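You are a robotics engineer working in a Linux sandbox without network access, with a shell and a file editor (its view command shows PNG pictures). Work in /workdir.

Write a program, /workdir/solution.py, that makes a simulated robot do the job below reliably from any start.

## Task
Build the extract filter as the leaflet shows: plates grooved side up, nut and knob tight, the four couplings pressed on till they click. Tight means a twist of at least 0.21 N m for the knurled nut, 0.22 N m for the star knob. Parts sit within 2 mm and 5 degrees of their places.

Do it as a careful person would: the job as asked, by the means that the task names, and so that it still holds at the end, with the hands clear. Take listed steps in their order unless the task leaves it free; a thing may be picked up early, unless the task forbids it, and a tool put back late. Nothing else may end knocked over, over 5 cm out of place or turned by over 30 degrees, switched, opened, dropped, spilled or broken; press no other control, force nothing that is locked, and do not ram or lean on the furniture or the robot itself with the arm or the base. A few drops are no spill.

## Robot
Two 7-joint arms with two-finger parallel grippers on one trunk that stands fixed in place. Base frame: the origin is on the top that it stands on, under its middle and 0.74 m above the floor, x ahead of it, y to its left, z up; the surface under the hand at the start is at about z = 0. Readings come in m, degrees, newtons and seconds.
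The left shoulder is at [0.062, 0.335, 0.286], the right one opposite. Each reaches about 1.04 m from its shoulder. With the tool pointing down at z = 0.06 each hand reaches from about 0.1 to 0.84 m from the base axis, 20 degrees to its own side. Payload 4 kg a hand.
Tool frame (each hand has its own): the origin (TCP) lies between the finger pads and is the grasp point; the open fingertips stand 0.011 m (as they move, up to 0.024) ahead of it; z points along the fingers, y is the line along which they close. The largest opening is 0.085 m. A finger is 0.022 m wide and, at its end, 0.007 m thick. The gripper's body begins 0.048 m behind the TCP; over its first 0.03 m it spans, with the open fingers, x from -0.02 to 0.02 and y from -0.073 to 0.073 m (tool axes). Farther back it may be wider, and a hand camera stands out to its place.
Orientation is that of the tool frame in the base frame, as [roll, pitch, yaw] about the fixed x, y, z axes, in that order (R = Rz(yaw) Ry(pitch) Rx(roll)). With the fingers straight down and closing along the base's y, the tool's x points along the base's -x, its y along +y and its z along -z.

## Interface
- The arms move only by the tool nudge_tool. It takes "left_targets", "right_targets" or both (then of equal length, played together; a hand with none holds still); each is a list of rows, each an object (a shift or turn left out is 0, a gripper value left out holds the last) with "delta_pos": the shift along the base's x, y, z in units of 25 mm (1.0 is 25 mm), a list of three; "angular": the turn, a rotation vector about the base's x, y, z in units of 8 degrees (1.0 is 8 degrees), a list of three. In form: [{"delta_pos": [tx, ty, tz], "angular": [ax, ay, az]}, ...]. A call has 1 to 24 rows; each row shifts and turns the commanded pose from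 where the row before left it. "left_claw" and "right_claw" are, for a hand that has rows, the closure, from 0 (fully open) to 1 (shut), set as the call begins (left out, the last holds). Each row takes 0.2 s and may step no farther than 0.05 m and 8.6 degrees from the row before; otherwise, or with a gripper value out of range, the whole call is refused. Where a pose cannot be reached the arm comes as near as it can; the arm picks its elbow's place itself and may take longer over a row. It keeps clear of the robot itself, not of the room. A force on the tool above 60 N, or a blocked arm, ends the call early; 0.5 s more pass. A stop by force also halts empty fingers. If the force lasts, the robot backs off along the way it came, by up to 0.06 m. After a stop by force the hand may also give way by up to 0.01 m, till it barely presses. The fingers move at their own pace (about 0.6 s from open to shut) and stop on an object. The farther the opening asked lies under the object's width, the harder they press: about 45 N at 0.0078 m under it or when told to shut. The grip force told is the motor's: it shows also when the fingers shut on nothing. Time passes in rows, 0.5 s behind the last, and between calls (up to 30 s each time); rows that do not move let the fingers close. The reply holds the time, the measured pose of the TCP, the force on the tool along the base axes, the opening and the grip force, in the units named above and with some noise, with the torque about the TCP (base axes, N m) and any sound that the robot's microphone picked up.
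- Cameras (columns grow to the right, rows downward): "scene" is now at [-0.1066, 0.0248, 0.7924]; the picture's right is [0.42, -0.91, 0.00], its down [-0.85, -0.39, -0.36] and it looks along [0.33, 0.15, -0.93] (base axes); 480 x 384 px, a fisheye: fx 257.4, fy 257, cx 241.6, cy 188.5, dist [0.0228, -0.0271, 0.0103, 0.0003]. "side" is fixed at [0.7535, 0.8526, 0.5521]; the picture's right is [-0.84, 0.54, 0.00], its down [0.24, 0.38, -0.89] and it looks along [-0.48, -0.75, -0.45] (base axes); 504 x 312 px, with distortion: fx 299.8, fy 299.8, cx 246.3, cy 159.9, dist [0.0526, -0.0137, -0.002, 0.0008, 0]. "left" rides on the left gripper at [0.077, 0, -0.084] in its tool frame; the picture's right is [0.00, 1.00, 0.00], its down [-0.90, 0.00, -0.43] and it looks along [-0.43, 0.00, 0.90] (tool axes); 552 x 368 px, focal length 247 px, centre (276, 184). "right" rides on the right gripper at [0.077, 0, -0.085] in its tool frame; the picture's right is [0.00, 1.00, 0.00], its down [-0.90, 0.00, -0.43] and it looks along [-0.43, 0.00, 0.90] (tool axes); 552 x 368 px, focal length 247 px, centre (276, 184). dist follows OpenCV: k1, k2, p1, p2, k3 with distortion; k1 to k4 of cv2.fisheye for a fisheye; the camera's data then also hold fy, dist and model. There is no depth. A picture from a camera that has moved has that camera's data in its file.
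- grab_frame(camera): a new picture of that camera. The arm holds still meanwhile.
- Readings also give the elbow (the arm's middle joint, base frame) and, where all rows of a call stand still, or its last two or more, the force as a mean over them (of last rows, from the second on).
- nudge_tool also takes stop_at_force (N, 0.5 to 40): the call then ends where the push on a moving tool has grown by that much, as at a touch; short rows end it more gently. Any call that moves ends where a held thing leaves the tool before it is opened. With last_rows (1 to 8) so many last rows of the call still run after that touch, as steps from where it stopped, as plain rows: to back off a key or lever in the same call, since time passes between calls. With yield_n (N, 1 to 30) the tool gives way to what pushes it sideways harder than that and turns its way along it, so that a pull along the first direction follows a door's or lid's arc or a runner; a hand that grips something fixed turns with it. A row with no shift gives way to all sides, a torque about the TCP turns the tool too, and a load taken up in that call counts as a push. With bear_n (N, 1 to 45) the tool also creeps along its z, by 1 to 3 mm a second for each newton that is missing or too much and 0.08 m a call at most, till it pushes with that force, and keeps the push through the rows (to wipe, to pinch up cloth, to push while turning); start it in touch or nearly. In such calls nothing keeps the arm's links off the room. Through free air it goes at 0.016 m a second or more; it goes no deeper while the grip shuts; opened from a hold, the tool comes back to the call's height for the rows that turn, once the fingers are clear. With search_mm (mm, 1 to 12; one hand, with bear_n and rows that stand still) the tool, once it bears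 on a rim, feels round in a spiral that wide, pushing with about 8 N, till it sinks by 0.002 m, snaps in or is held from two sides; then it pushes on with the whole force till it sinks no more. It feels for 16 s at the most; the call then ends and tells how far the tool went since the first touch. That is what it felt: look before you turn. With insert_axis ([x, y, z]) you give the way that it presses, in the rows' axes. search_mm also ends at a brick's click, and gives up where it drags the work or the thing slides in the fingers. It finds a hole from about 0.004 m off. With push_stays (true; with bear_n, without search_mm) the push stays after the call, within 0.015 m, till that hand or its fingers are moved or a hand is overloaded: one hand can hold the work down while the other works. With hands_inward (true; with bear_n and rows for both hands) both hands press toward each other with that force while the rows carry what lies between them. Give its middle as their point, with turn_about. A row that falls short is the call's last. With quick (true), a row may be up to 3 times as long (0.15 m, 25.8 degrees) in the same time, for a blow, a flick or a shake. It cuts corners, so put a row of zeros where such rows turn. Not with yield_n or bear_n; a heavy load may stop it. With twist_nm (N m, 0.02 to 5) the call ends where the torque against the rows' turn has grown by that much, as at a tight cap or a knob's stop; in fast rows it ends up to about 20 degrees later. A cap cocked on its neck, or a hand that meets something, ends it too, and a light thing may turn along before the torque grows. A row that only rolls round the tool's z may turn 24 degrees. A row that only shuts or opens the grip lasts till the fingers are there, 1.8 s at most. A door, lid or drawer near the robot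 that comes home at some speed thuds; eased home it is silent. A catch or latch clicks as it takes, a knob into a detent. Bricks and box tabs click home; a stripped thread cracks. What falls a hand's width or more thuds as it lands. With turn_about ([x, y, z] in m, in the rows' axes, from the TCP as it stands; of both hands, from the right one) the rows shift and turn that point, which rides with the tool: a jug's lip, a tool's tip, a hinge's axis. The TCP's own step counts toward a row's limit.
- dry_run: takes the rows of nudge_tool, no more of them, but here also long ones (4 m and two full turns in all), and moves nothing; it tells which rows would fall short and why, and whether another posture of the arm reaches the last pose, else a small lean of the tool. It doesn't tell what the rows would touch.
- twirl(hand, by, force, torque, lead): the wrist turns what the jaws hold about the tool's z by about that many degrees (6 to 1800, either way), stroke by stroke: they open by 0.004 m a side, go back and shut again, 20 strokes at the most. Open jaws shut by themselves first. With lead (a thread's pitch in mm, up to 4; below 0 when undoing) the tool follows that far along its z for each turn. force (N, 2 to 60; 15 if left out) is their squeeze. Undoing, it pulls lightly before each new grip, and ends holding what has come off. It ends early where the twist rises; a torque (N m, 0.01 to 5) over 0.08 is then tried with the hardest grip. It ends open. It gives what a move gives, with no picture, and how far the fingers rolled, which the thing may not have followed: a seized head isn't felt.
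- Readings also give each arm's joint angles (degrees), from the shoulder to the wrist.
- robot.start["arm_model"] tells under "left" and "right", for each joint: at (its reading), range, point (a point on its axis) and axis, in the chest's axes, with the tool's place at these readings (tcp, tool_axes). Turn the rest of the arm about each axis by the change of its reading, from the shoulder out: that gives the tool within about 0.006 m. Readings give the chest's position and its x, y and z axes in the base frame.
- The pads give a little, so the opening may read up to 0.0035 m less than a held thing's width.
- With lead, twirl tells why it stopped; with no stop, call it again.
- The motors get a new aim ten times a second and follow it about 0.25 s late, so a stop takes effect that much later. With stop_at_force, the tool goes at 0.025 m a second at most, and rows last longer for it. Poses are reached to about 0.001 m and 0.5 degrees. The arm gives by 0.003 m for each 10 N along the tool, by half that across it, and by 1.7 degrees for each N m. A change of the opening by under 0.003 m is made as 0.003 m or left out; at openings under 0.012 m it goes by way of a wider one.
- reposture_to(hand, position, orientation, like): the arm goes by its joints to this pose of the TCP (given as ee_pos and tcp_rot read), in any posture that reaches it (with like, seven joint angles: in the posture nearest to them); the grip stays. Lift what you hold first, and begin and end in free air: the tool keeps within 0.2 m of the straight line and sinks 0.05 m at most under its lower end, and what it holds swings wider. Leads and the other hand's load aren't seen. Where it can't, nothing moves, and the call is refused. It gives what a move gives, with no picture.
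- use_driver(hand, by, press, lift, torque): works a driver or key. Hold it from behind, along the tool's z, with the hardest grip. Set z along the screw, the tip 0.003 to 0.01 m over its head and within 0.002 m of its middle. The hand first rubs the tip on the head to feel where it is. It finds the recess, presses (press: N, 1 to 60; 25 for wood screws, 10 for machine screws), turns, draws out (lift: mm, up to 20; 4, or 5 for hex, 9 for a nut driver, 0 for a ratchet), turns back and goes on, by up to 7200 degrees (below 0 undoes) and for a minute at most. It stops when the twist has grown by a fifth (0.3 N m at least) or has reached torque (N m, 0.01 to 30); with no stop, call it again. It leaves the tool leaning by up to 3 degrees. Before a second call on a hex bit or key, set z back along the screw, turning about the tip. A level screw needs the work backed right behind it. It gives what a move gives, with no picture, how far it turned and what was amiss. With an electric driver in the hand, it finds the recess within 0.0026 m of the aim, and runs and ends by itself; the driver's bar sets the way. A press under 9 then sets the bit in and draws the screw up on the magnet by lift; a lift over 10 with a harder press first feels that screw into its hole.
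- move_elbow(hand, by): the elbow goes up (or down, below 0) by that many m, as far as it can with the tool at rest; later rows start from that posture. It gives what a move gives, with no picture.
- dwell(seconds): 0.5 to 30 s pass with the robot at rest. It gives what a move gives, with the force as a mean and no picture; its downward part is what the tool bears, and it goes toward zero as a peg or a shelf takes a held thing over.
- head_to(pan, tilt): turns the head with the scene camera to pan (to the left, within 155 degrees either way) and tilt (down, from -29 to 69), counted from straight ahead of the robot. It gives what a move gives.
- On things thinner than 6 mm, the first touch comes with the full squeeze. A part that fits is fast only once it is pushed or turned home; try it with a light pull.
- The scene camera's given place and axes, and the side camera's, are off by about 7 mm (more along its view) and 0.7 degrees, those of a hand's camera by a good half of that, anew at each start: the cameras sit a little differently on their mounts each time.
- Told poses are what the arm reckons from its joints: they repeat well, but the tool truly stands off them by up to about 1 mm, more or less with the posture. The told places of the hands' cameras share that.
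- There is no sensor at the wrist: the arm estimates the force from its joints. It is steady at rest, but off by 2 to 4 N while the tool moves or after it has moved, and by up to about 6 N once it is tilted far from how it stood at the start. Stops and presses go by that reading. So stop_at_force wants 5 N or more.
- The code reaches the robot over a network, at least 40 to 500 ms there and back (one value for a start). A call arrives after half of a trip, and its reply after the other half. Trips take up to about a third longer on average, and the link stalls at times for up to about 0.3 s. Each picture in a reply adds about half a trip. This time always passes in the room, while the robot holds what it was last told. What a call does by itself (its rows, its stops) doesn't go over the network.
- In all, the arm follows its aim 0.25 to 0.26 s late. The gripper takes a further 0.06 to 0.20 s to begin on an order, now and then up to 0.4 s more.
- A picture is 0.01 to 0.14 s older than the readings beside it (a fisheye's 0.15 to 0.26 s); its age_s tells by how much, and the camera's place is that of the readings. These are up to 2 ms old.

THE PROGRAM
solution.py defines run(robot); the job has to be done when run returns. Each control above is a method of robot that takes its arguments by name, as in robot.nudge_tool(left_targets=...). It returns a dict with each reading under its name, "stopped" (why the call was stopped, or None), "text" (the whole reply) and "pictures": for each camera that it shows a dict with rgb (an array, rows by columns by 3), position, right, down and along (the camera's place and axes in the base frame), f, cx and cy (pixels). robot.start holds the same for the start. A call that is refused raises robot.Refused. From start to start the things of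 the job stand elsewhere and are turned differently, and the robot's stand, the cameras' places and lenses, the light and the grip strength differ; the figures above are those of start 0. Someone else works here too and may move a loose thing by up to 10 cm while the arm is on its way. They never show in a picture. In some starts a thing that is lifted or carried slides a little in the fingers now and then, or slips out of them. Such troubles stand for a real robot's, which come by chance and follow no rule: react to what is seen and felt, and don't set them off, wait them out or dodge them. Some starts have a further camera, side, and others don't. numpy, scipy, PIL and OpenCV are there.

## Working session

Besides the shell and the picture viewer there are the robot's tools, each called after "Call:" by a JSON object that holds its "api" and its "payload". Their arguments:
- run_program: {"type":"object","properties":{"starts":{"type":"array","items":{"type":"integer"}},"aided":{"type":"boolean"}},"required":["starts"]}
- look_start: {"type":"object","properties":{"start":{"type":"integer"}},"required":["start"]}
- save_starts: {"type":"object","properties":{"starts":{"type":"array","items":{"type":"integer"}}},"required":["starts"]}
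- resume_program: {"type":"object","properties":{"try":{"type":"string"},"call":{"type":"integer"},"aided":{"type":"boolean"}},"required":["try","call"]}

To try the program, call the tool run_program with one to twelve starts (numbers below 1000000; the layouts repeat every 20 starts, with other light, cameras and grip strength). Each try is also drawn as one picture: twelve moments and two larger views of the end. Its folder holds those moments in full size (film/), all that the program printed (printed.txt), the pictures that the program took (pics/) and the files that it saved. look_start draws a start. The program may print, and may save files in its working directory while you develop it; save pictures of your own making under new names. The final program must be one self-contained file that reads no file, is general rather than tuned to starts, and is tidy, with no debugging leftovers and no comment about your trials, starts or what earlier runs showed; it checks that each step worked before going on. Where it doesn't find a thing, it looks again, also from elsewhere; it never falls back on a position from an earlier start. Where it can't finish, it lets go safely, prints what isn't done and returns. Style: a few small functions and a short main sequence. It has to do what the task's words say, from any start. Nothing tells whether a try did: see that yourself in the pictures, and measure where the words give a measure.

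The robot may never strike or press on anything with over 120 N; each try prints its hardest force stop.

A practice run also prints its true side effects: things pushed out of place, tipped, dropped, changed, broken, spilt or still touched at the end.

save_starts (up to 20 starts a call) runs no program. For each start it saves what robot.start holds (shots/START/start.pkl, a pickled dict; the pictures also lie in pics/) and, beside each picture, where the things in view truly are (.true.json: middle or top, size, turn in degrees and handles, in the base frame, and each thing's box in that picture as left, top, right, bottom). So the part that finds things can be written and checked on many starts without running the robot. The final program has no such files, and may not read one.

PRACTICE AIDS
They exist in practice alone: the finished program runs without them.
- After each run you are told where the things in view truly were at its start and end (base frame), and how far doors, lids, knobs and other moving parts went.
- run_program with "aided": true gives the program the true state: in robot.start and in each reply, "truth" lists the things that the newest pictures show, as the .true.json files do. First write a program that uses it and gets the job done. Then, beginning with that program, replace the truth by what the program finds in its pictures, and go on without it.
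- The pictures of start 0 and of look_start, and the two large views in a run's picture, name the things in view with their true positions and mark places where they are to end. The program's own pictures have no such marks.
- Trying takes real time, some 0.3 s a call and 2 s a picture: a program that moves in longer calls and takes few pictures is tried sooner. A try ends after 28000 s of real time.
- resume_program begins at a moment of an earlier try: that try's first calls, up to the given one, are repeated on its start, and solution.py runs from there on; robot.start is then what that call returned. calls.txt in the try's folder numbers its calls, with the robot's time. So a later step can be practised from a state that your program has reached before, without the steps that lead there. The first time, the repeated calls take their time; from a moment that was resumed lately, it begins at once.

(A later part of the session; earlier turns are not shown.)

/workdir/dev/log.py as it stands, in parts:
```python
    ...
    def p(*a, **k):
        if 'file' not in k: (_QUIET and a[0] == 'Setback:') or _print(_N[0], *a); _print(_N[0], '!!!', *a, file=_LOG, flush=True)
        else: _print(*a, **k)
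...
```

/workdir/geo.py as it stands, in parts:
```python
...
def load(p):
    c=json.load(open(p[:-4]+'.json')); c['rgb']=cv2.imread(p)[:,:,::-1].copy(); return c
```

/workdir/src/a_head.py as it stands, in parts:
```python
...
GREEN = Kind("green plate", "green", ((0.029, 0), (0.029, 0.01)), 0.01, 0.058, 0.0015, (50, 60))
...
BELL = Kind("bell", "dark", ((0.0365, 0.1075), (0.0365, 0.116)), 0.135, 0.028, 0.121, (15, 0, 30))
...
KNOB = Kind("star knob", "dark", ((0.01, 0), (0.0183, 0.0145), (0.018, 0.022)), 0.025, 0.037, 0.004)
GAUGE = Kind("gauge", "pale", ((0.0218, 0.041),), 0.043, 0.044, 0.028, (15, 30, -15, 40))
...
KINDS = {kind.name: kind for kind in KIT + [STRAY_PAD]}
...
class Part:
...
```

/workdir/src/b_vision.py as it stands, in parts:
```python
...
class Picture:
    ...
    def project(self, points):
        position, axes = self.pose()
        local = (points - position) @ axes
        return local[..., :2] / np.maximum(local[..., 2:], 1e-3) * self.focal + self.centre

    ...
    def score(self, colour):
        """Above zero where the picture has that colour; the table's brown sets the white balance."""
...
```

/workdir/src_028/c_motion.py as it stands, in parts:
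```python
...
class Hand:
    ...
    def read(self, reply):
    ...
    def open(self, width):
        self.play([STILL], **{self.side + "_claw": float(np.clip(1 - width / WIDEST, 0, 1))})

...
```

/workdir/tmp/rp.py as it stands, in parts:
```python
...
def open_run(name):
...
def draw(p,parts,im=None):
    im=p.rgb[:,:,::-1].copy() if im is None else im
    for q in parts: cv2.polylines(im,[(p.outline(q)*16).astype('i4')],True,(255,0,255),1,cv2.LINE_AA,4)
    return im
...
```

Call:
{"api": "run_program", "payload": {"starts": [30,31,33,34,35,36,37,39], "aided": true}}

```text
start 30: the program ran to its end; ended at 879 s after 362 calls; force stops 0; side effects: none; picture: runs/032_start30/film.png
truly, at the start (base frame, m): outlet plate middle [0.147, 0.141, 0.005], turned -35.0 degrees; filter pad middle [0.235, 0.513, 0.019], turned -90.0 degrees; inlet plate middle [0.096, -0.094, 0.005], turned -170.0 degrees; filter pad middle [0.235, 0.425, 0.019], turned -90.0 degrees; outlet plate middle [0.411, -0.106, 0.005], turned 95.0 degrees; filter pad middle [0.235, 0.337, 0.019], turned -90.0 degrees; inlet plate middle [0.383, -0.013, 0.005], turned -71.0 degrees; filter pad middle [0.315, 0.469, 0.019], turned -90.0 degrees; outlet plate middle [0.161, -0.233, 0.005], turned 9.0 degrees; filter pad middle [0.315, 0.381, 0.019], turned -90.0 degrees; pressure disc middle [0.42, -0.269, 0.005], turned 54.0 degrees; filter bell middle [0.182, 0.036, 0.068], turned 112.0 degrees; sealing washer middle [0.287, -0.124, 0.004], turned -98.0 degrees; knurled nut middle [0.387, 0.079, 0.007], turned -20.0 degrees; star knob middle [0.231, -0.094, 0.013], turned -5.0 degrees; inlet tail middle [0.456, 0.574, 0.011], turned -127.0 degrees
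truly, at the end (base frame, m): outlet plate middle [0.147, 0.141, 0.005], turned -35.0 degrees; filter pad middle [0.235, 0.513, 0.019], turned -90.0 degrees; inlet plate middle [0.091, -0.09, 0.005], turned -166.0 degrees; filter pad middle [0.235, 0.425, 0.019], turned -90.0 degrees; outlet plate middle [0.278, -0.292, 0.005], turned -43.0 degrees; filter pad middle [0.235, 0.337, 0.019], turned -90.0 degrees; inlet plate middle [0.383, -0.013, 0.005], turned -71.0 degrees; filter pad middle [0.315, 0.469, 0.019], turned -90.0 degrees; outlet plate middle [0.249, -0.434, 0.005], turned 30.0 degrees; filter pad middle [0.315, 0.381, 0.019], turned -90.0 degrees; pressure disc middle [0.42, -0.269, 0.005], turned 54.0 degrees; filter bell middle [0.125, -0.142, 0.037], turned 149.0 degrees; sealing washer middle [0.287, -0.124, 0.004], turned -98.0 degrees; knurled nut middle [0.387, 0.079, 0.007], turned -20.0 degrees; star knob middle [0.406, 0.454, 0.013], turned 98.0 degrees; inlet tail middle [0.456, 0.574, 0.011], turned -127.0 degrees

start 31: the program ran to its end; ended at 833 s after 427 calls; force stops 0; side effects: none; picture: runs/032_start31/film.png
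truly, at the start (base frame, m): outlet plate middle [0.2, -0.473, 0.005], turned 57.0 degrees; filter pad middle [0.288, 0.411, 0.019], turned -102.0 degrees; inlet plate middle [0.374, -0.006, 0.005], turned -100.0 degrees; filter pad middle [0.269, 0.325, 0.019], turned -102.0 degrees; outlet plate middle [0.515, -0.263, 0.005], turned 56.0 degrees; filter pad middle [0.25, 0.239, 0.019], turned -102.0 degrees; inlet plate middle [0.386, -0.41, 0.005], turned 170.0 degrees; filter pad middle [0.356, 0.352, 0.019], turned -102.0 degrees; outlet plate middle [0.158, -0.341, 0.005], turned 64.0 degrees; filter pad middle [0.338, 0.266, 0.019], turned -102.0 degrees; pressure disc middle [0.298, -0.203, 0.005], turned 143.0 degrees; filter bell middle [0.159, -0.015, 0.068], turned -66.0 degrees; sealing washer middle [0.323, -0.306, 0.004], turned 119.0 degrees; knurled nut middle [0.397, -0.234, 0.007], turned 98.0 degrees; star knob middle [0.111, -0.239, 0.013], turned 43.0 degrees; inlet tail middle [0.56, 0.427, 0.011], turned -12.0 degrees
truly, at the end (base frame, m): outlet plate middle [0.2, -0.473, 0.005], turned 57.0 degrees; filter pad middle [0.288, 0.411, 0.019], turned -102.0 degrees; inlet plate middle [0.374, -0.006, 0.005], turned -100.0 degrees; filter pad middle [0.269, 0.325, 0.019], turned -102.0 degrees; outlet plate middle [0.515, -0.263, 0.005], turned 56.0 degrees; filter pad middle [0.25, 0.239, 0.019], turned -102.0 degrees; inlet plate middle [0.386, -0.41, 0.005], turned 170.0 degrees; filter pad middle [0.356, 0.352, 0.019], turned -102.0 degrees; outlet plate middle [0.158, -0.341, 0.005], turned 64.0 degrees; filter pad middle [0.338, 0.266, 0.019], turned -102.0 degrees; pressure disc middle [0.298, -0.203, 0.005], turned 143.0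 degrees; filter bell middle [0.44, 0.295, 0.037], turned -165.0 degrees; sealing washer middle [0.323, -0.306, 0.004], turned 119.0 degrees; knurled nut middle [0.397, -0.234, 0.007], turned 98.0 degrees; star knob middle [0.537, 0.264, 0.016], turned 51.0 degrees; pressure gauge middle [0.176, 0.439, 0.021], turned 0.0 degrees

start 33: the program ran to its end; ended at 1105 s after 476 calls; force stops 0; side effects: none; picture: runs/032_start33/film.png
truly, at the start (base frame, m): outlet plate middle [0.094, 0.076, 0.005], turned -36.0 degrees; filter pad middle [0.202, 0.604, 0.019], turned -88.0 degrees; inlet plate middle [0.263, -0.286, 0.005], turned 142.0 degrees; filter pad middle [0.205, 0.517, 0.019], turned -88.0 degrees; outlet plate middle [0.131, -0.051, 0.005], turned -27.0 degrees; filter pad middle [0.208, 0.429, 0.019], turned -88.0 degrees; inlet plate middle [0.232, -0.062, 0.005], turned 13.0 degrees; filter pad middle [0.284, 0.563, 0.019], turned -88.0 degrees; outlet plate middle [0.354, -0.161, 0.005], turned -47.0 degrees; filter pad middle [0.287, 0.475, 0.019], turned -88.0 degrees; pressure disc middle [0.183, -0.149, 0.005], turned 2.0 degrees; filter bell middle [0.351, -0.036, 0.068], turned -124.0 degrees; sealing washer middle [0.388, 0.057, 0.004], turned -65.0 degrees; knurled nut middle [0.54, -0.126, 0.007], turned 12.0 degrees; star knob middle [0.472, -0.231, 0.013], turned 81.0 degrees; inlet tail middle [0.272, 0.345, 0.011], turned -83.0 degrees
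truly, at the end (base frame, m): outlet plate middle [0.094, 0.076, 0.005], turned -36.0 degrees; filter pad middle [0.202, 0.604, 0.019], turned -88.0 degrees; inlet plate middle [0.263, -0.286, 0.005], turned 142.0 degrees; filter pad middle [0.205, 0.517, 0.019], turned -88.0 degrees; outlet plate middle [0.352, 0.206, 0.029], turned 152.0 degrees; filter pad middle [0.208, 0.429, 0.019], turned -88.0 degrees; inlet plate middle [0.232, -0.062, 0.005], turned 13.0 degrees; filter pad middle [0.284, 0.563, 0.019], turned -88.0 degrees; outlet plate middle [0.354, -0.161, 0.005], turned -47.0 degrees; filter pad middle [0.287, 0.475, 0.019], turned -88.0 degrees; pressure disc middle [0.183, -0.149, 0.005], turned 2.0 degrees; filter bell middle [0.448, -0.325, 0.037], turned 10.0 degrees; sealing washer middle [0.388, 0.057, 0.004], turned -65.0 degrees; knurled nut middle [0.54, -0.126, 0.007], turned 12.0 degrees; star knob middle [0.383, 0.376, 0.013], turned 179.0 degrees; inlet tail middle [0.272, 0.345, 0.011], turned -83.0 degrees

start 34: the program ran to its end; ended at 983 s after 461 calls; force stops 0; side effects: none; picture: runs/032_start34/film.png
truly, at the start (base frame, m): outlet plate middle [0.331, -0.047, 0.005], turned 150.0 degrees; filter pad middle [0.167, 0.371, 0.019], turned -87.0 degrees; inlet plate middle [0.188, -0.468, 0.005], turned -152.0 degrees; filter pad middle [0.171, 0.283, 0.019], turned -87.0 degrees; outlet plate middle [0.066, -0.205, 0.005], turned 159.0 degrees; filter pad middle [0.176, 0.195, 0.019], turned -87.0 degrees; inlet plate middle [0.352, -0.324, 0.005], turned -19.0 degrees; filter pad middle [0.249, 0.331, 0.019], turned -87.0 degrees; outlet plate middle [0.26, -0.328, 0.005], turned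 -121.0 degrees; filter pad middle [0.254, 0.243, 0.019], turned -87.0 degrees; pressure disc middle [0.302, -0.432, 0.005], turned -97.0 degrees; filter bell middle [0.246, -0.227, 0.068], turned 79.0 degrees; knurled nut middle [0.236, -0.564, 0.007], turned 0.0 degrees; star knob middle [0.351, -0.519, 0.013], turned -83.0 degrees; inlet tail middle [0.171, -0.093, 0.011], turned -132.0 degrees; pressure gauge middle [0.464, 0.343, 0.021], turned 135.0 degrees
truly, at the end (base frame, m): outlet plate middle [0.399, 0.396, 0.029], turned -28.0 degrees; filter pad middle [0.166, 0.371, 0.019], turned -87.0 degrees; inlet plate middle [0.188, -0.468, 0.005], turned -152.0 degrees; filter pad middle [0.171, 0.283, 0.019], turned -87.0 degrees; outlet plate middle [0.066, -0.205, 0.005], turned 159.0 degrees; filter pad middle [0.175, 0.196, 0.019], turned -87.0 degrees; inlet plate middle [0.352, -0.324, 0.005], turned -19.0 degrees; filter pad middle [0.248, 0.332, 0.019], turned -87.0 degrees; outlet plate middle [0.26, -0.328, 0.005], turned -121.0 degrees; filter pad middle [0.253, 0.244, 0.019], turned -87.0 degrees; pressure disc middle [0.302, -0.432, 0.005], turned -97.0 degrees; filter bell middle [0.363, 0.259, 0.037], turned -112.0 degrees; knurled nut middle [0.236, -0.564, 0.007], turned 0.0 degrees; star knob middle [0.224, 0.426, 0.017], turned 64.0 degrees; inlet tail middle [0.171, -0.093, 0.011], turned -132.0 degrees; pressure gauge middle [0.477, 0.3, 0.018], turned 151.0 degrees

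start 35: the program ran to its end; ended at 852 s after 373 calls; force stops 0; side effects: df drain on the floor; picture: runs/032_start35/film.png
truly, at the start (base frame, m): outlet plate middle [0.222, -0.502, 0.005], turned -160.0 degrees; filter pad middle [0.33, 0.325, 0.019], turned -106.0 degrees; inlet plate middle [0.276, -0.322, 0.005], turned -170.0 degrees; filter pad middle [0.306, 0.24, 0.019], turned -106.0 degrees; outlet plate middle [0.57, -0.399, 0.005], turned 56.0 degrees; filter pad middle [0.281, 0.156, 0.019], turned -106.0 degrees; inlet plate middle [0.47, -0.531, 0.005], turned 76.0 degrees; filter pad middle [0.395, 0.26, 0.019], turned -106.0 degrees; outlet plate middle [0.131, -0.192, 0.005], turned 8.0 degrees; filter pad middle [0.37, 0.176, 0.019], turned -106.0 degrees; pressure disc middle [0.41, -0.423, 0.005], turned -63.0 degrees; filter bell middle [0.39, -0.291, 0.068], turned -115.0 degrees; sealing washer middle [0.192, -0.299, 0.004], turned -41.0 degrees; knurled nut middle [0.274, -0.406, 0.007], turned 108.0 degrees; star knob middle [0.255, -0.591, 0.013], turned -172.0 degrees; inlet tail middle [0.356, -0.097, 0.011], turned -64.0 degrees
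truly, at the end (base frame, m): outlet plate middle [0.222, -0.502, 0.005], turned -160.0 degrees; filter pad middle [0.33, 0.325, 0.019], turned -106.0 degrees; inlet plate middle [0.276, -0.322, 0.005], turned -170.0 degrees; filter pad middle [0.306, 0.24, 0.019], turned -106.0 degrees; outlet plate middle [0.57, -0.399, 0.005], turned 56.0 degrees; filter pad middle [0.281, 0.156, 0.019], turned -106.0 degrees; inlet plate middle [0.47, -0.531, 0.005], turned 76.0 degrees; filter pad middle [0.395, 0.26, 0.019], turned -106.0 degrees; outlet plate middle [0.131, -0.192, 0.005], turned 8.0 degrees; filter pad middle [0.37, 0.176, 0.019], turned -106.0 degrees; pressure disc middle [0.41, -0.423, 0.005], turned -63.0 degrees; filter bell middle [0.415, 0.433, 0.036], turned 30.0 degrees; sealing washer middle [0.192, -0.299, 0.004], turned -41.0 degrees; knurled nut middle [0.274, -0.406, 0.007], turned 108.0 degrees; star knob middle [0.154, 0.399, 0.016], turned -45.0 degrees; inlet tail middle [0.356, -0.097, 0.011], turned -64.0 degrees

start 36: the program ran to its end; ended at 831 s after 423 calls; force stops 0; side effects: none; picture: runs/032_start36/film.png
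truly, at the start (base frame, m): outlet plate middle [0.112, 0.127, 0.005], turned 3.0 degrees; filter pad middle [0.222, 0.544, 0.019], turned -103.0 degrees; inlet plate middle [0.263, -0.213, 0.005], turned -23.0 degrees; filter pad middle [0.203, 0.458, 0.019], turned -103.0 degrees; outlet plate middle [0.611, -0.2, 0.005], turned -82.0 degrees; filter pad middle [0.184, 0.372, 0.019], turned -103.0 degrees; inlet plate middle [0.42, -0.395, 0.005], turned 143.0 degrees; filter pad middle [0.291, 0.483, 0.019], turned -103.0 degrees; outlet plate middle [0.503, -0.169, 0.005], turned 84.0 degrees; filter pad middle [0.271, 0.398, 0.019], turned -103.0 degrees; pressure disc middle [0.405, -0.277, 0.005], turned 178.0 degrees; filter bell middle [0.406, 0.082, 0.068], turned -12.0 degrees; sealing washer middle [0.256, -0.375, 0.004], turned 90.0 degrees; knurled nut middle [0.212, -0.066, 0.007], turned -72.0 degrees; star knob middle [0.37, -0.162, 0.013], turned 36.0 degrees; inlet tail middle [0.218, 0.179, 0.011], turned -14.0 degrees
truly, at the end (base frame, m): outlet plate middle [0.112, 0.127, 0.005], turned 3.0 degrees; filter pad middle [0.222, 0.544, 0.019], turned -103.0 degrees; inlet plate middle [0.263, -0.213, 0.005], turned -23.0 degrees; filter pad middle [0.203, 0.458, 0.019], turned -103.0 degrees; outlet plate middle [0.611, -0.2, 0.005], turned -82.0 degrees; filter pad middle [0.184, 0.372, 0.019], turned -103.0 degrees; inlet plate middle [0.42, -0.395, 0.005], turned 143.0 degrees; filter pad middle [0.291, 0.483, 0.019], turned -103.0 degrees; outlet plate middle [0.388, 0.325, 0.029], turned 15.0 degrees; filter pad middle [0.271, 0.398, 0.019], turned -103.0 degrees; pressure disc middle [0.405, -0.277, 0.005], turned 178.0 degrees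; filter bell middle [0.383, -0.201, 0.037], turned -30.0 degrees; sealing washer middle [0.256, -0.375, 0.004], turned 90.0 degrees; knurled nut middle [0.212, -0.066, 0.007], turned -72.0 degrees; star knob middle [0.528, 0.405, 0.016], turned 141.0 degrees; inlet tail middle [0.218, 0.179, 0.011], turned -14.0 degrees

start 37: the program ran to its end; ended at 1060 s after 449 calls; force stops 0; side effects: none; picture: runs/032_start37/film.png
truly, at the start (base frame, m): outlet plate middle [0.199, -0.11, 0.005], turned -76.0 degrees; filter pad middle [0.235, 0.313, 0.019], turned -90.0 degrees; inlet plate middle [0.463, -0.366, 0.005], turned -84.0 degrees; filter pad middle [0.235, 0.225, 0.019], turned -90.0 degrees; outlet plate middle [0.207, -0.383, 0.005], turned -117.0 degrees; filter pad middle [0.235, 0.137, 0.019], turned -90.0 degrees; inlet plate middle [0.351, -0.57, 0.005], turned -101.0 degrees; filter pad middle [0.315, 0.269, 0.019], turned -90.0 degrees; outlet plate middle [0.489, -0.466, 0.005], turned 23.0 degrees; filter pad middle [0.315, 0.181, 0.019], turned -90.0 degrees; pressure disc middle [0.167, -0.493, 0.005], turned -119.0 degrees; filter bell middle [0.412, -0.278, 0.068], turned -87.0 degrees; sealing washer middle [0.385, -0.145, 0.004], turned -151.0 degrees; knurled nut middle [0.233, -0.306, 0.007], turned 137.0 degrees; star knob middle [0.303, -0.485, 0.013], turned 111.0 degrees; inlet tail middle [0.408, 0.282, 0.011], turned -160.0 degrees
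truly, at the end (base frame, m): outlet plate middle [0.199, -0.11, 0.005], turned -76.0 degrees; filter pad middle [0.235, 0.313, 0.019], turned -90.0 degrees; inlet plate middle [0.463, -0.366, 0.005], turned -84.0 degrees; filter pad middle [0.235, 0.225, 0.019], turned -90.0 degrees; outlet plate middle [0.444, 0.252, 0.005], turned -87.0 degrees; filter pad middle [0.235, 0.137, 0.019], turned -90.0 degrees; inlet plate middle [0.351, -0.57, 0.005], turned -101.0 degrees; filter pad middle [0.315, 0.269, 0.019], turned -90.0 degrees; outlet plate middle [0.489, -0.466, 0.005], turned 23.0 degrees; filter pad middle [0.315, 0.181, 0.019], turned -90.0 degrees; pressure disc middle [0.167, -0.493, 0.005], turned -119.0 degrees; filter bell middle [0.379, 0.357, 0.036], turned -151.0 degrees; sealing washer middle [0.385, -0.145, 0.004], turned -151.0 degrees; knurled nut middle [0.233, -0.306, 0.007], turned 137.0 degrees; star knob middle [0.436, 0.425, 0.016], turned 89.0 degrees; inlet tail middle [0.408, 0.282, 0.011], turned -160.0 degrees

start 39: the program ran to its end; ended at 865 s after 418 calls; force stops 0; side effects: none; picture: runs/032_start39/film.png
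truly, at the start (base frame, m): outlet plate middle [0.189, -0.199, 0.005], turned 171.0 degrees; filter pad middle [0.234, 0.376, 0.019], turned -89.0 degrees; inlet plate middle [0.4, -0.125, 0.005], turned 108.0 degrees; filter pad middle [0.235, 0.288, 0.019], turned -89.0 degrees; outlet plate middle [0.308, -0.397, 0.005], turned -141.0 degrees; filter pad middle [0.236, 0.2, 0.019], turned -89.0 degrees; inlet plate middle [0.443, -0.399, 0.005], turned 51.0 degrees; filter pad middle [0.314, 0.333, 0.019], turned -89.0 degrees; outlet plate middle [0.136, -0.072, 0.005], turned 92.0 degrees; filter pad middle [0.315, 0.245, 0.019], turned -89.0 degrees; pressure disc middle [0.539, -0.362, 0.005], turned -22.0 degrees; filter bell middle [0.351, -0.241, 0.068], turned -166.0 degrees; sealing washer middle [0.388, -0.324, 0.004], turned 29.0 degrees; knurled nut middle [0.421, -0.005, 0.007], turned 161.0 degrees; star knob middle [0.126, -0.418, 0.013], turned -139.0 degrees; inlet tail middle [0.065, 0.141, 0.011], turned -32.0 degrees
truly, at the end (base frame, m): outlet plate middle [0.442, 0.413, 0.028], turned -136.0 degrees; filter pad middle [0.234, 0.376, 0.019], turned -89.0 degrees; inlet plate middle [0.4, -0.125, 0.005], turned 108.0 degrees; filter pad middle [0.235, 0.288, 0.019], turned -89.0 degrees; outlet plate middle [0.308, -0.397, 0.005], turned -141.0 degrees; filter pad middle [0.236, 0.2, 0.019], turned -89.0 degrees; inlet plate middle [0.443, -0.399, 0.005], turned 51.0 degrees; filter pad middle [0.314, 0.333, 0.019], turned -89.0 degrees; outlet plate middle [0.136, -0.072, 0.005], turned 92.0 degrees; filter pad middle [0.315, 0.245, 0.019], turned -89.0 degrees; pressure disc middle [0.539, -0.362, 0.005], turned -22.0 degrees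; filter bell middle [0.428, 0.325, 0.037], turned -169.0 degrees; sealing washer middle [0.388, -0.324, 0.004], turned 29.0 degrees; knurled nut middle [0.421, -0.005, 0.007], turned 161.0 degrees; star knob middle [0.287, -0.251, 0.016], turned -116.0 degrees; inlet tail middle [0.065, 0.141, 0.011], turned -32.0 degrees
```

```bash
cd /workdir; for s in 30 31 33; do cut -c1-330 runs/032_start$s/exp.txt; done; grep -h -v '^off' runs/032_start3[4-9]/exp.txt
```

```text
off 0.0 op 39.6 touch(0.5 0.5 176.9 F1) | 60(0.4 0.1 176.8 F5) pull(0.4 0.1 176.8 F-5) | 120(0.0 -0.3 176.4 F5) pull(-0.0 -0.2 176.5 F-6) FAST off again
off 1.0 op 39.6 touch(0.5 0.3 177.2 F2) | 60(0.3 0.0 177.0 F6) pull(0.3 0.0 177.0 F-9) FAST off again
off 1.5 op 39.6 touch(-0.3 -1.7 179.2 F2) feel(0.3 -0.2 177.9 F0) | 60(-0.3 0.1 177.6 F4) pull(-0.2 0.1 177.6 F-9) FAST off again
off 2.0 op 38.7 touch(-0.1 -0.6 178.9 F0) | 60(-0.9 -0.1 178.6 F6) pull(-0.9 -0.0 178.6 F1) | 120(-0.6 1.0 178.5 F6) pull(-0.7 1.0 178.6 F-5) | 180(0.6 1.2 178.4 F6) pull(0.6 1.2 178.4 F-5) | 240(1.5 0.9 177.9 F6) pull(1.4 1.0 178.1 F-5) FAST off again
off 2.5 op 34.5 touch(1.4 -2.3 181.7 F0) feel(0.4 -0.0 179.4 F1) | 60(0.2 -0.3 179.2 F5) pull(0.2 -0.3 179.2 F-9) FAST off again
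off 0.0 op 34.5 touch(0.6 0.2 179.5 F2) feel(0.6 0.1 179.4 F1) | 60(0.2 -0.1 179.2 F5) pull(0.3 -0.0 179.3 F-7) FAST off again
star knob [0.406, 0.454, 0.013] tilt 180 [0.0, 0.025]
drain cap not seen
pressure gauge not seen
outlet plate [0.278, -0.292, 0.005] tilt 180 [0.0, 0.01]
SETBACK filter bell the bell is not in the fingers
off 0.0 op 38.8 touch(0.7 1.2 177.2 F1) | 60(0.8 0.4 177.0 F5) pull(0.8 0.4 177.1 F-4) | 120(0.2 -0.1 176.9 F3) pull(0.2 -0.1 176.9 F-5) | 180(-0.7 -0.3 176.2 F7) pull(-0.8 -0.3 176.3 F-3) | 240(-1.6 0.9 176.0 F6) pull(-1.9 0.9 176.0 F-4) loose off again
off 1.0 op 34.4 touch(0.6 1.5 177.1 F2) | 60(1.0 0.6 176.9 F6) pull(1.0 0.6 176.9 F-7) FAST off again
off 1.5 op 34.4 touch(-0.9 -1.0 179.7 F0) feel(0.3 1.3 177.2 F0) | 60(0.7 0.6 177.1 F9) pull(0.7 0.5 177.1 F-8) FAST off again
off 2.0 op 34.4 touch(1.2 -1.9 179.5 F0) | 60(2.0 -3.5 179.5 F7) pull(1.6 -2.1 181.1 F-1) | 120(1.3 -4.8 179.4 F7) pull(0.8 -4.2 181.2 F-2) | 180(1.0 -5.1 179.4 F4) pull(1.5 -4.7 181.5 F-2) | 240(0.0 -5.2 179.4 F5) pull(0.1 -4.8 181.6 F-2) loose off again
off 2.5 op 34.4 touch(2.8 0.2 179.4 F2) feel(0.4 1.1 177.2 F0) | 60(0.7 0.5 177.0 F7) pull(0.6 0.5 177.1 F-6) FAST off again
off 0.0 op 34.4 touch(0.5 1.2 177.4 F0) feel(0.6 1.1 177.3 F-1) | 60(0.8 0.5 177.1 F5) pull(0.8 0.5 177.1 F-6) | 120(0.2 -0.1 177.0 F5) pull(0.2 -0.1 177.0 F-7) FAST off again
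star knob [0.484, 0.296, 0.016] tilt 66 [-0.005, 0.037]
drain cap not seen
pressure gauge [0.176, 0.439, 0.021] tilt 0 [0.0, 0.042]
SETBACK outlet plate the left hand did not reach its place
filter bell [0.44, 0.295, 0.037] tilt 90 [-0.015, 0.089]
off 0.0 op 36.8 touch(0.7 -0.6 177.2 F2) | 60(0.3 -0.6 177.1 F7) pull(0.3 -0.6 177.1 F-3) | 120(0.0 0.5 177.2 F6) pull(0.1 0.5 177.2 F-2) | 180(0.9 0.4 177.0 F4) pull(0.8 0.4 177.0 F-3) | 240(1.3 -0.3 176.8 F5) pull(1.3 -0.3 176.8 F-2) loose off again
off 1.0 op 34.5 touch(-0.3 -1.0 177.4 F2) | 60(-0.7 -0.2 177.2 F7) pull(-0.7 -0.1 177.2 F-2) | 120(-0.3 0.6 176.9 F6) pull(-0.2 0.5 176.9 F1) | 180(0.6 0.5 176.7 F7) pull(0.6 0.5 176.7 F-3) | 240(1.1 -0.0 176.5 F7) pull(1.0 -0.0 176.5 F-0) loose off again
off 1.5 op 34.5 touch(-0.1 -0.9 177.2 F1) feel(0.4 -1.4 176.3 F0) | 60(-0.1 -0.6 175.7 F8) pull(-0.1 -0.6 175.6 F-4) FAST off again
off 2.0 op 34.5 touch(-1.7 0.8 178.6 F0) | 60(-1.6 1.9 178.6 F5) pull(-2.6 0.8 179.3 F0) | 120(-0.5 3.2 178.0 F6) pull(-2.1 1.9 180.4 F-1) | 180(1.6 4.0 178.2 F7) pull(0.0 3.1 179.2 F1) | 240(3.5 4.5 177.9 F6) pull(2.1 3.5 178.5 F1) loose off again
off 2.5 op 34.5 touch(-2.1 1.2 178.0 F2) feel(-0.3 -1.1 175.5 F3) | 60(-0.6 -0.2 175.3 F9) pull(-0.7 -0.1 175.3 F-4) FAST off again
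off 0.0 op 34.5 touch(-0.4 -0.7 175.6 F1) feel(-0.5 -0.7 175.1 F9) | 60(-0.8 -0.2 174.8 F2) pull(-0.7 -0.4 174.8 F-6) | 120(-0.2 0.6 174.6 F6) pull(-0.1 0.6 174.6 F-4) | 180(0.9 0.6 174.4 F5) pull(1.0 0.5 174.4 F-3) | 240(1.4 -0.3 174.0 F5) pull(1.5 -0.3 174.0 F-3) loose STUCK
star knob [0.383, 0.376, 0.013] tilt 180 [0.0, 0.025]
drain cap not seen
pressure gauge not seen
outlet plate [0.352, 0.206, 0.029] tilt 90 [0.0, 0.058]
filter bell [0.448, -0.325, 0.037] tilt 90 [-0.007, 0.081]
star knob [0.224, 0.426, 0.017] tilt 73 [-0.012, 0.045]
drain cap not seen
pressure gauge [0.477, 0.3, 0.018] tilt 68 [-0.016, 0.051]
outlet plate [0.399, 0.396, 0.029] tilt 90 [-0.009, 0.067]
filter bell [0.363, 0.259, 0.037] tilt 90 [-0.003, 0.077]
star knob [0.154, 0.399, 0.016] tilt 65 [-0.013, 0.045]
drain cap not seen
pressure gauge not seen
SETBACK outlet plate the hand did not get down to the green plate
filter bell [0.415, 0.433, 0.036] tilt 90 [-0.008, 0.08]
star knob [0.528, 0.405, 0.016] tilt 65 [-0.013, 0.045]
drain cap not seen
pressure gauge not seen
outlet plate [0.388, 0.325, 0.029] tilt 90 [-0.009, 0.067]
filter bell [0.383, -0.201, 0.037] tilt 90 [-0.007, 0.081]
star knob [0.436, 0.425, 0.016] tilt 65 [-0.013, 0.045]
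drain cap not seen
pressure gauge not seen
outlet plate [0.444, 0.252, 0.005] tilt 0 [0.0, 0.01]
filter bell [0.379, 0.357, 0.036] tilt 90 [-0.008, 0.08]
SETBACK star knob the star knob has moved
drain cap not seen
pressure gauge not seen
outlet plate [0.436, 0.401, 0.029] tilt 90 [-0.009, 0.067]
filter bell [0.428, 0.325, 0.037] tilt 90 [-0.015, 0.089]
```

```bash
cd /workdir; cat > tmp/c32.py <<'E'
exec(open('tmp/rp.py').read())
def cases():
    for st in (30,31,33,34,35,36,37,39):
        P,log=open_run('032_start%d'%st); C,rod,along,fixed,furn=pickle.load(open('runs/032_start%d/cases.pkl'%st,'rb'))
        for name,t,sweep,close,loose in C: yield st,KINDS[name],t,[P[n] for n in sweep],[P[n] for n in close],[Part(KINDS[k],f,a) for k,f,a in loose],fixed,furn
def crop(p,at,parts=(),r=55,size=165):
    im=draw(p,parts); u,v=p.project(np.array(at)).astype(int); im=cv2.copyMakeBorder(im,200,200,200,200,0)
    u,v=np.clip(u,0,551),np.clip(v,0,367)
    return cv2.resize(im[v+200-r:v+200+r,u+200-r:u+200+r],(size,size),interpolation=cv2.INTER_CUBIC)
def sheet(rows,f='tmp/v.png'):
    n=max(map(len,rows)); cv2.imwrite(f,np.vstack([np.hstack(r+[r[0]*0]*(n-len(r))) for r in rows]))
if __name__=='__main__':
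    rows=[]
    for st,k,t,S,C,*_ in cases():
        if (st,k) in ((30,KNOB),(31,KNOB),(34,GAUGE),(30,GREEN),(37,GREEN),(33,BELL)): rows.append([crop(p,t['centre'],r=130 if k is BELL else 55) for p in C]); print(st,t)
    sheet(rows)
E
python3 tmp/c32.py
```

```text
30 {'name': 'star knob', 'centre': [0.406, 0.454, 0.013], 'size': [0.035, 0.04, 0.025], 'yaw': 98.0, 'tilt': 180, 'foot_top_z': [0.0, 0.025]}
30 {'name': 'outlet plate', 'centre': [0.278, -0.292, 0.005], 'size': [0.058, 0.058, 0.01], 'yaw': -43.0, 'tilt': 180, 'foot_top_z': [0.0, 0.01]}
31 {'name': 'star knob', 'centre': [0.484, 0.296, 0.016], 'size': [0.035, 0.04, 0.025], 'yaw': -36.0, 'tilt': 66, 'foot_top_z': [-0.005, 0.037]}
33 {'name': 'filter bell', 'centre': [0.448, -0.325, 0.037], 'size': [0.074, 0.074, 0.135], 'yaw': 10.0, 'tilt': 90, 'foot_top_z': [-0.007, 0.081]}
34 {'name': 'pressure gauge', 'centre': [0.477, 0.3, 0.018], 'size': [0.044, 0.044, 0.042], 'yaw': 151.0, 'tilt': 68, 'foot_top_z': [-0.016, 0.051]}
37 {'name': 'outlet plate', 'centre': [0.444, 0.252, 0.005], 'size': [0.058, 0.058, 0.01], 'yaw': -87.0, 'tilt': 0, 'foot_top_z': [0.0, 0.01]}
```

View /workdir/tmp/v.png

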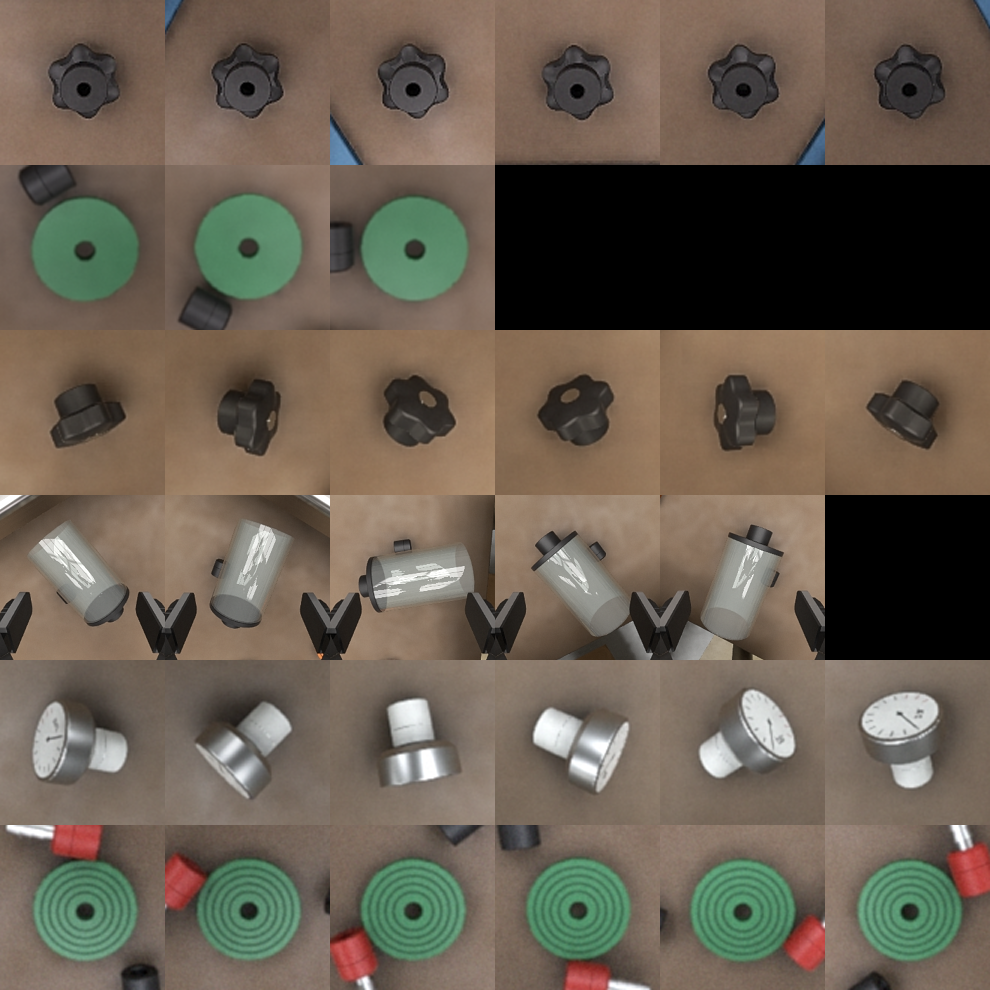

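```bash
cd /workdir; cat > tmp/c33.py <<'E'
exec(open('tmp/c32.py').read().split("if __name__")[0])
rows=[]
for st,k,t,S,C,*_ in cases():
    if k is GAUGE or (k is BELL and st in (31,33,35,37)):
        r=[]
        for p in C[0:4:2]:
            keep=p.rgb; R=130 if k is BELL else 55; r.append(crop(p,t['centre'],r=R))
            im=np.zeros_like(keep); im[p.score('ground')<0]=(90,90,200); im[p.score('grey')>0]=(255,255,255); im[p.score('dark')>0]=(200,0,0)
            p.rgb=im; r.append(crop(p,t['centre'],r=R)); p.rgb=keep
        p=min(S,key=lambda p:np.linalg.norm(p.project(np.array(t['centre']))-p.centre)); keep=p.rgb; r.append(crop(p,t['centre'],r=R//2))
        im=np.zeros_like(keep); im[p.score('ground')<0]=(90,90,200); im[p.score('grey')>0]=(255,255,255); im[p.score('dark')>0]=(200,0,0)
        p.rgb=im; r.append(crop(p,t['centre'],r=R//2)); p.rgb=keep
        rows.append(r)
sheet(rows)
E
python3 tmp/c33.py
```

```text
(no output)
```

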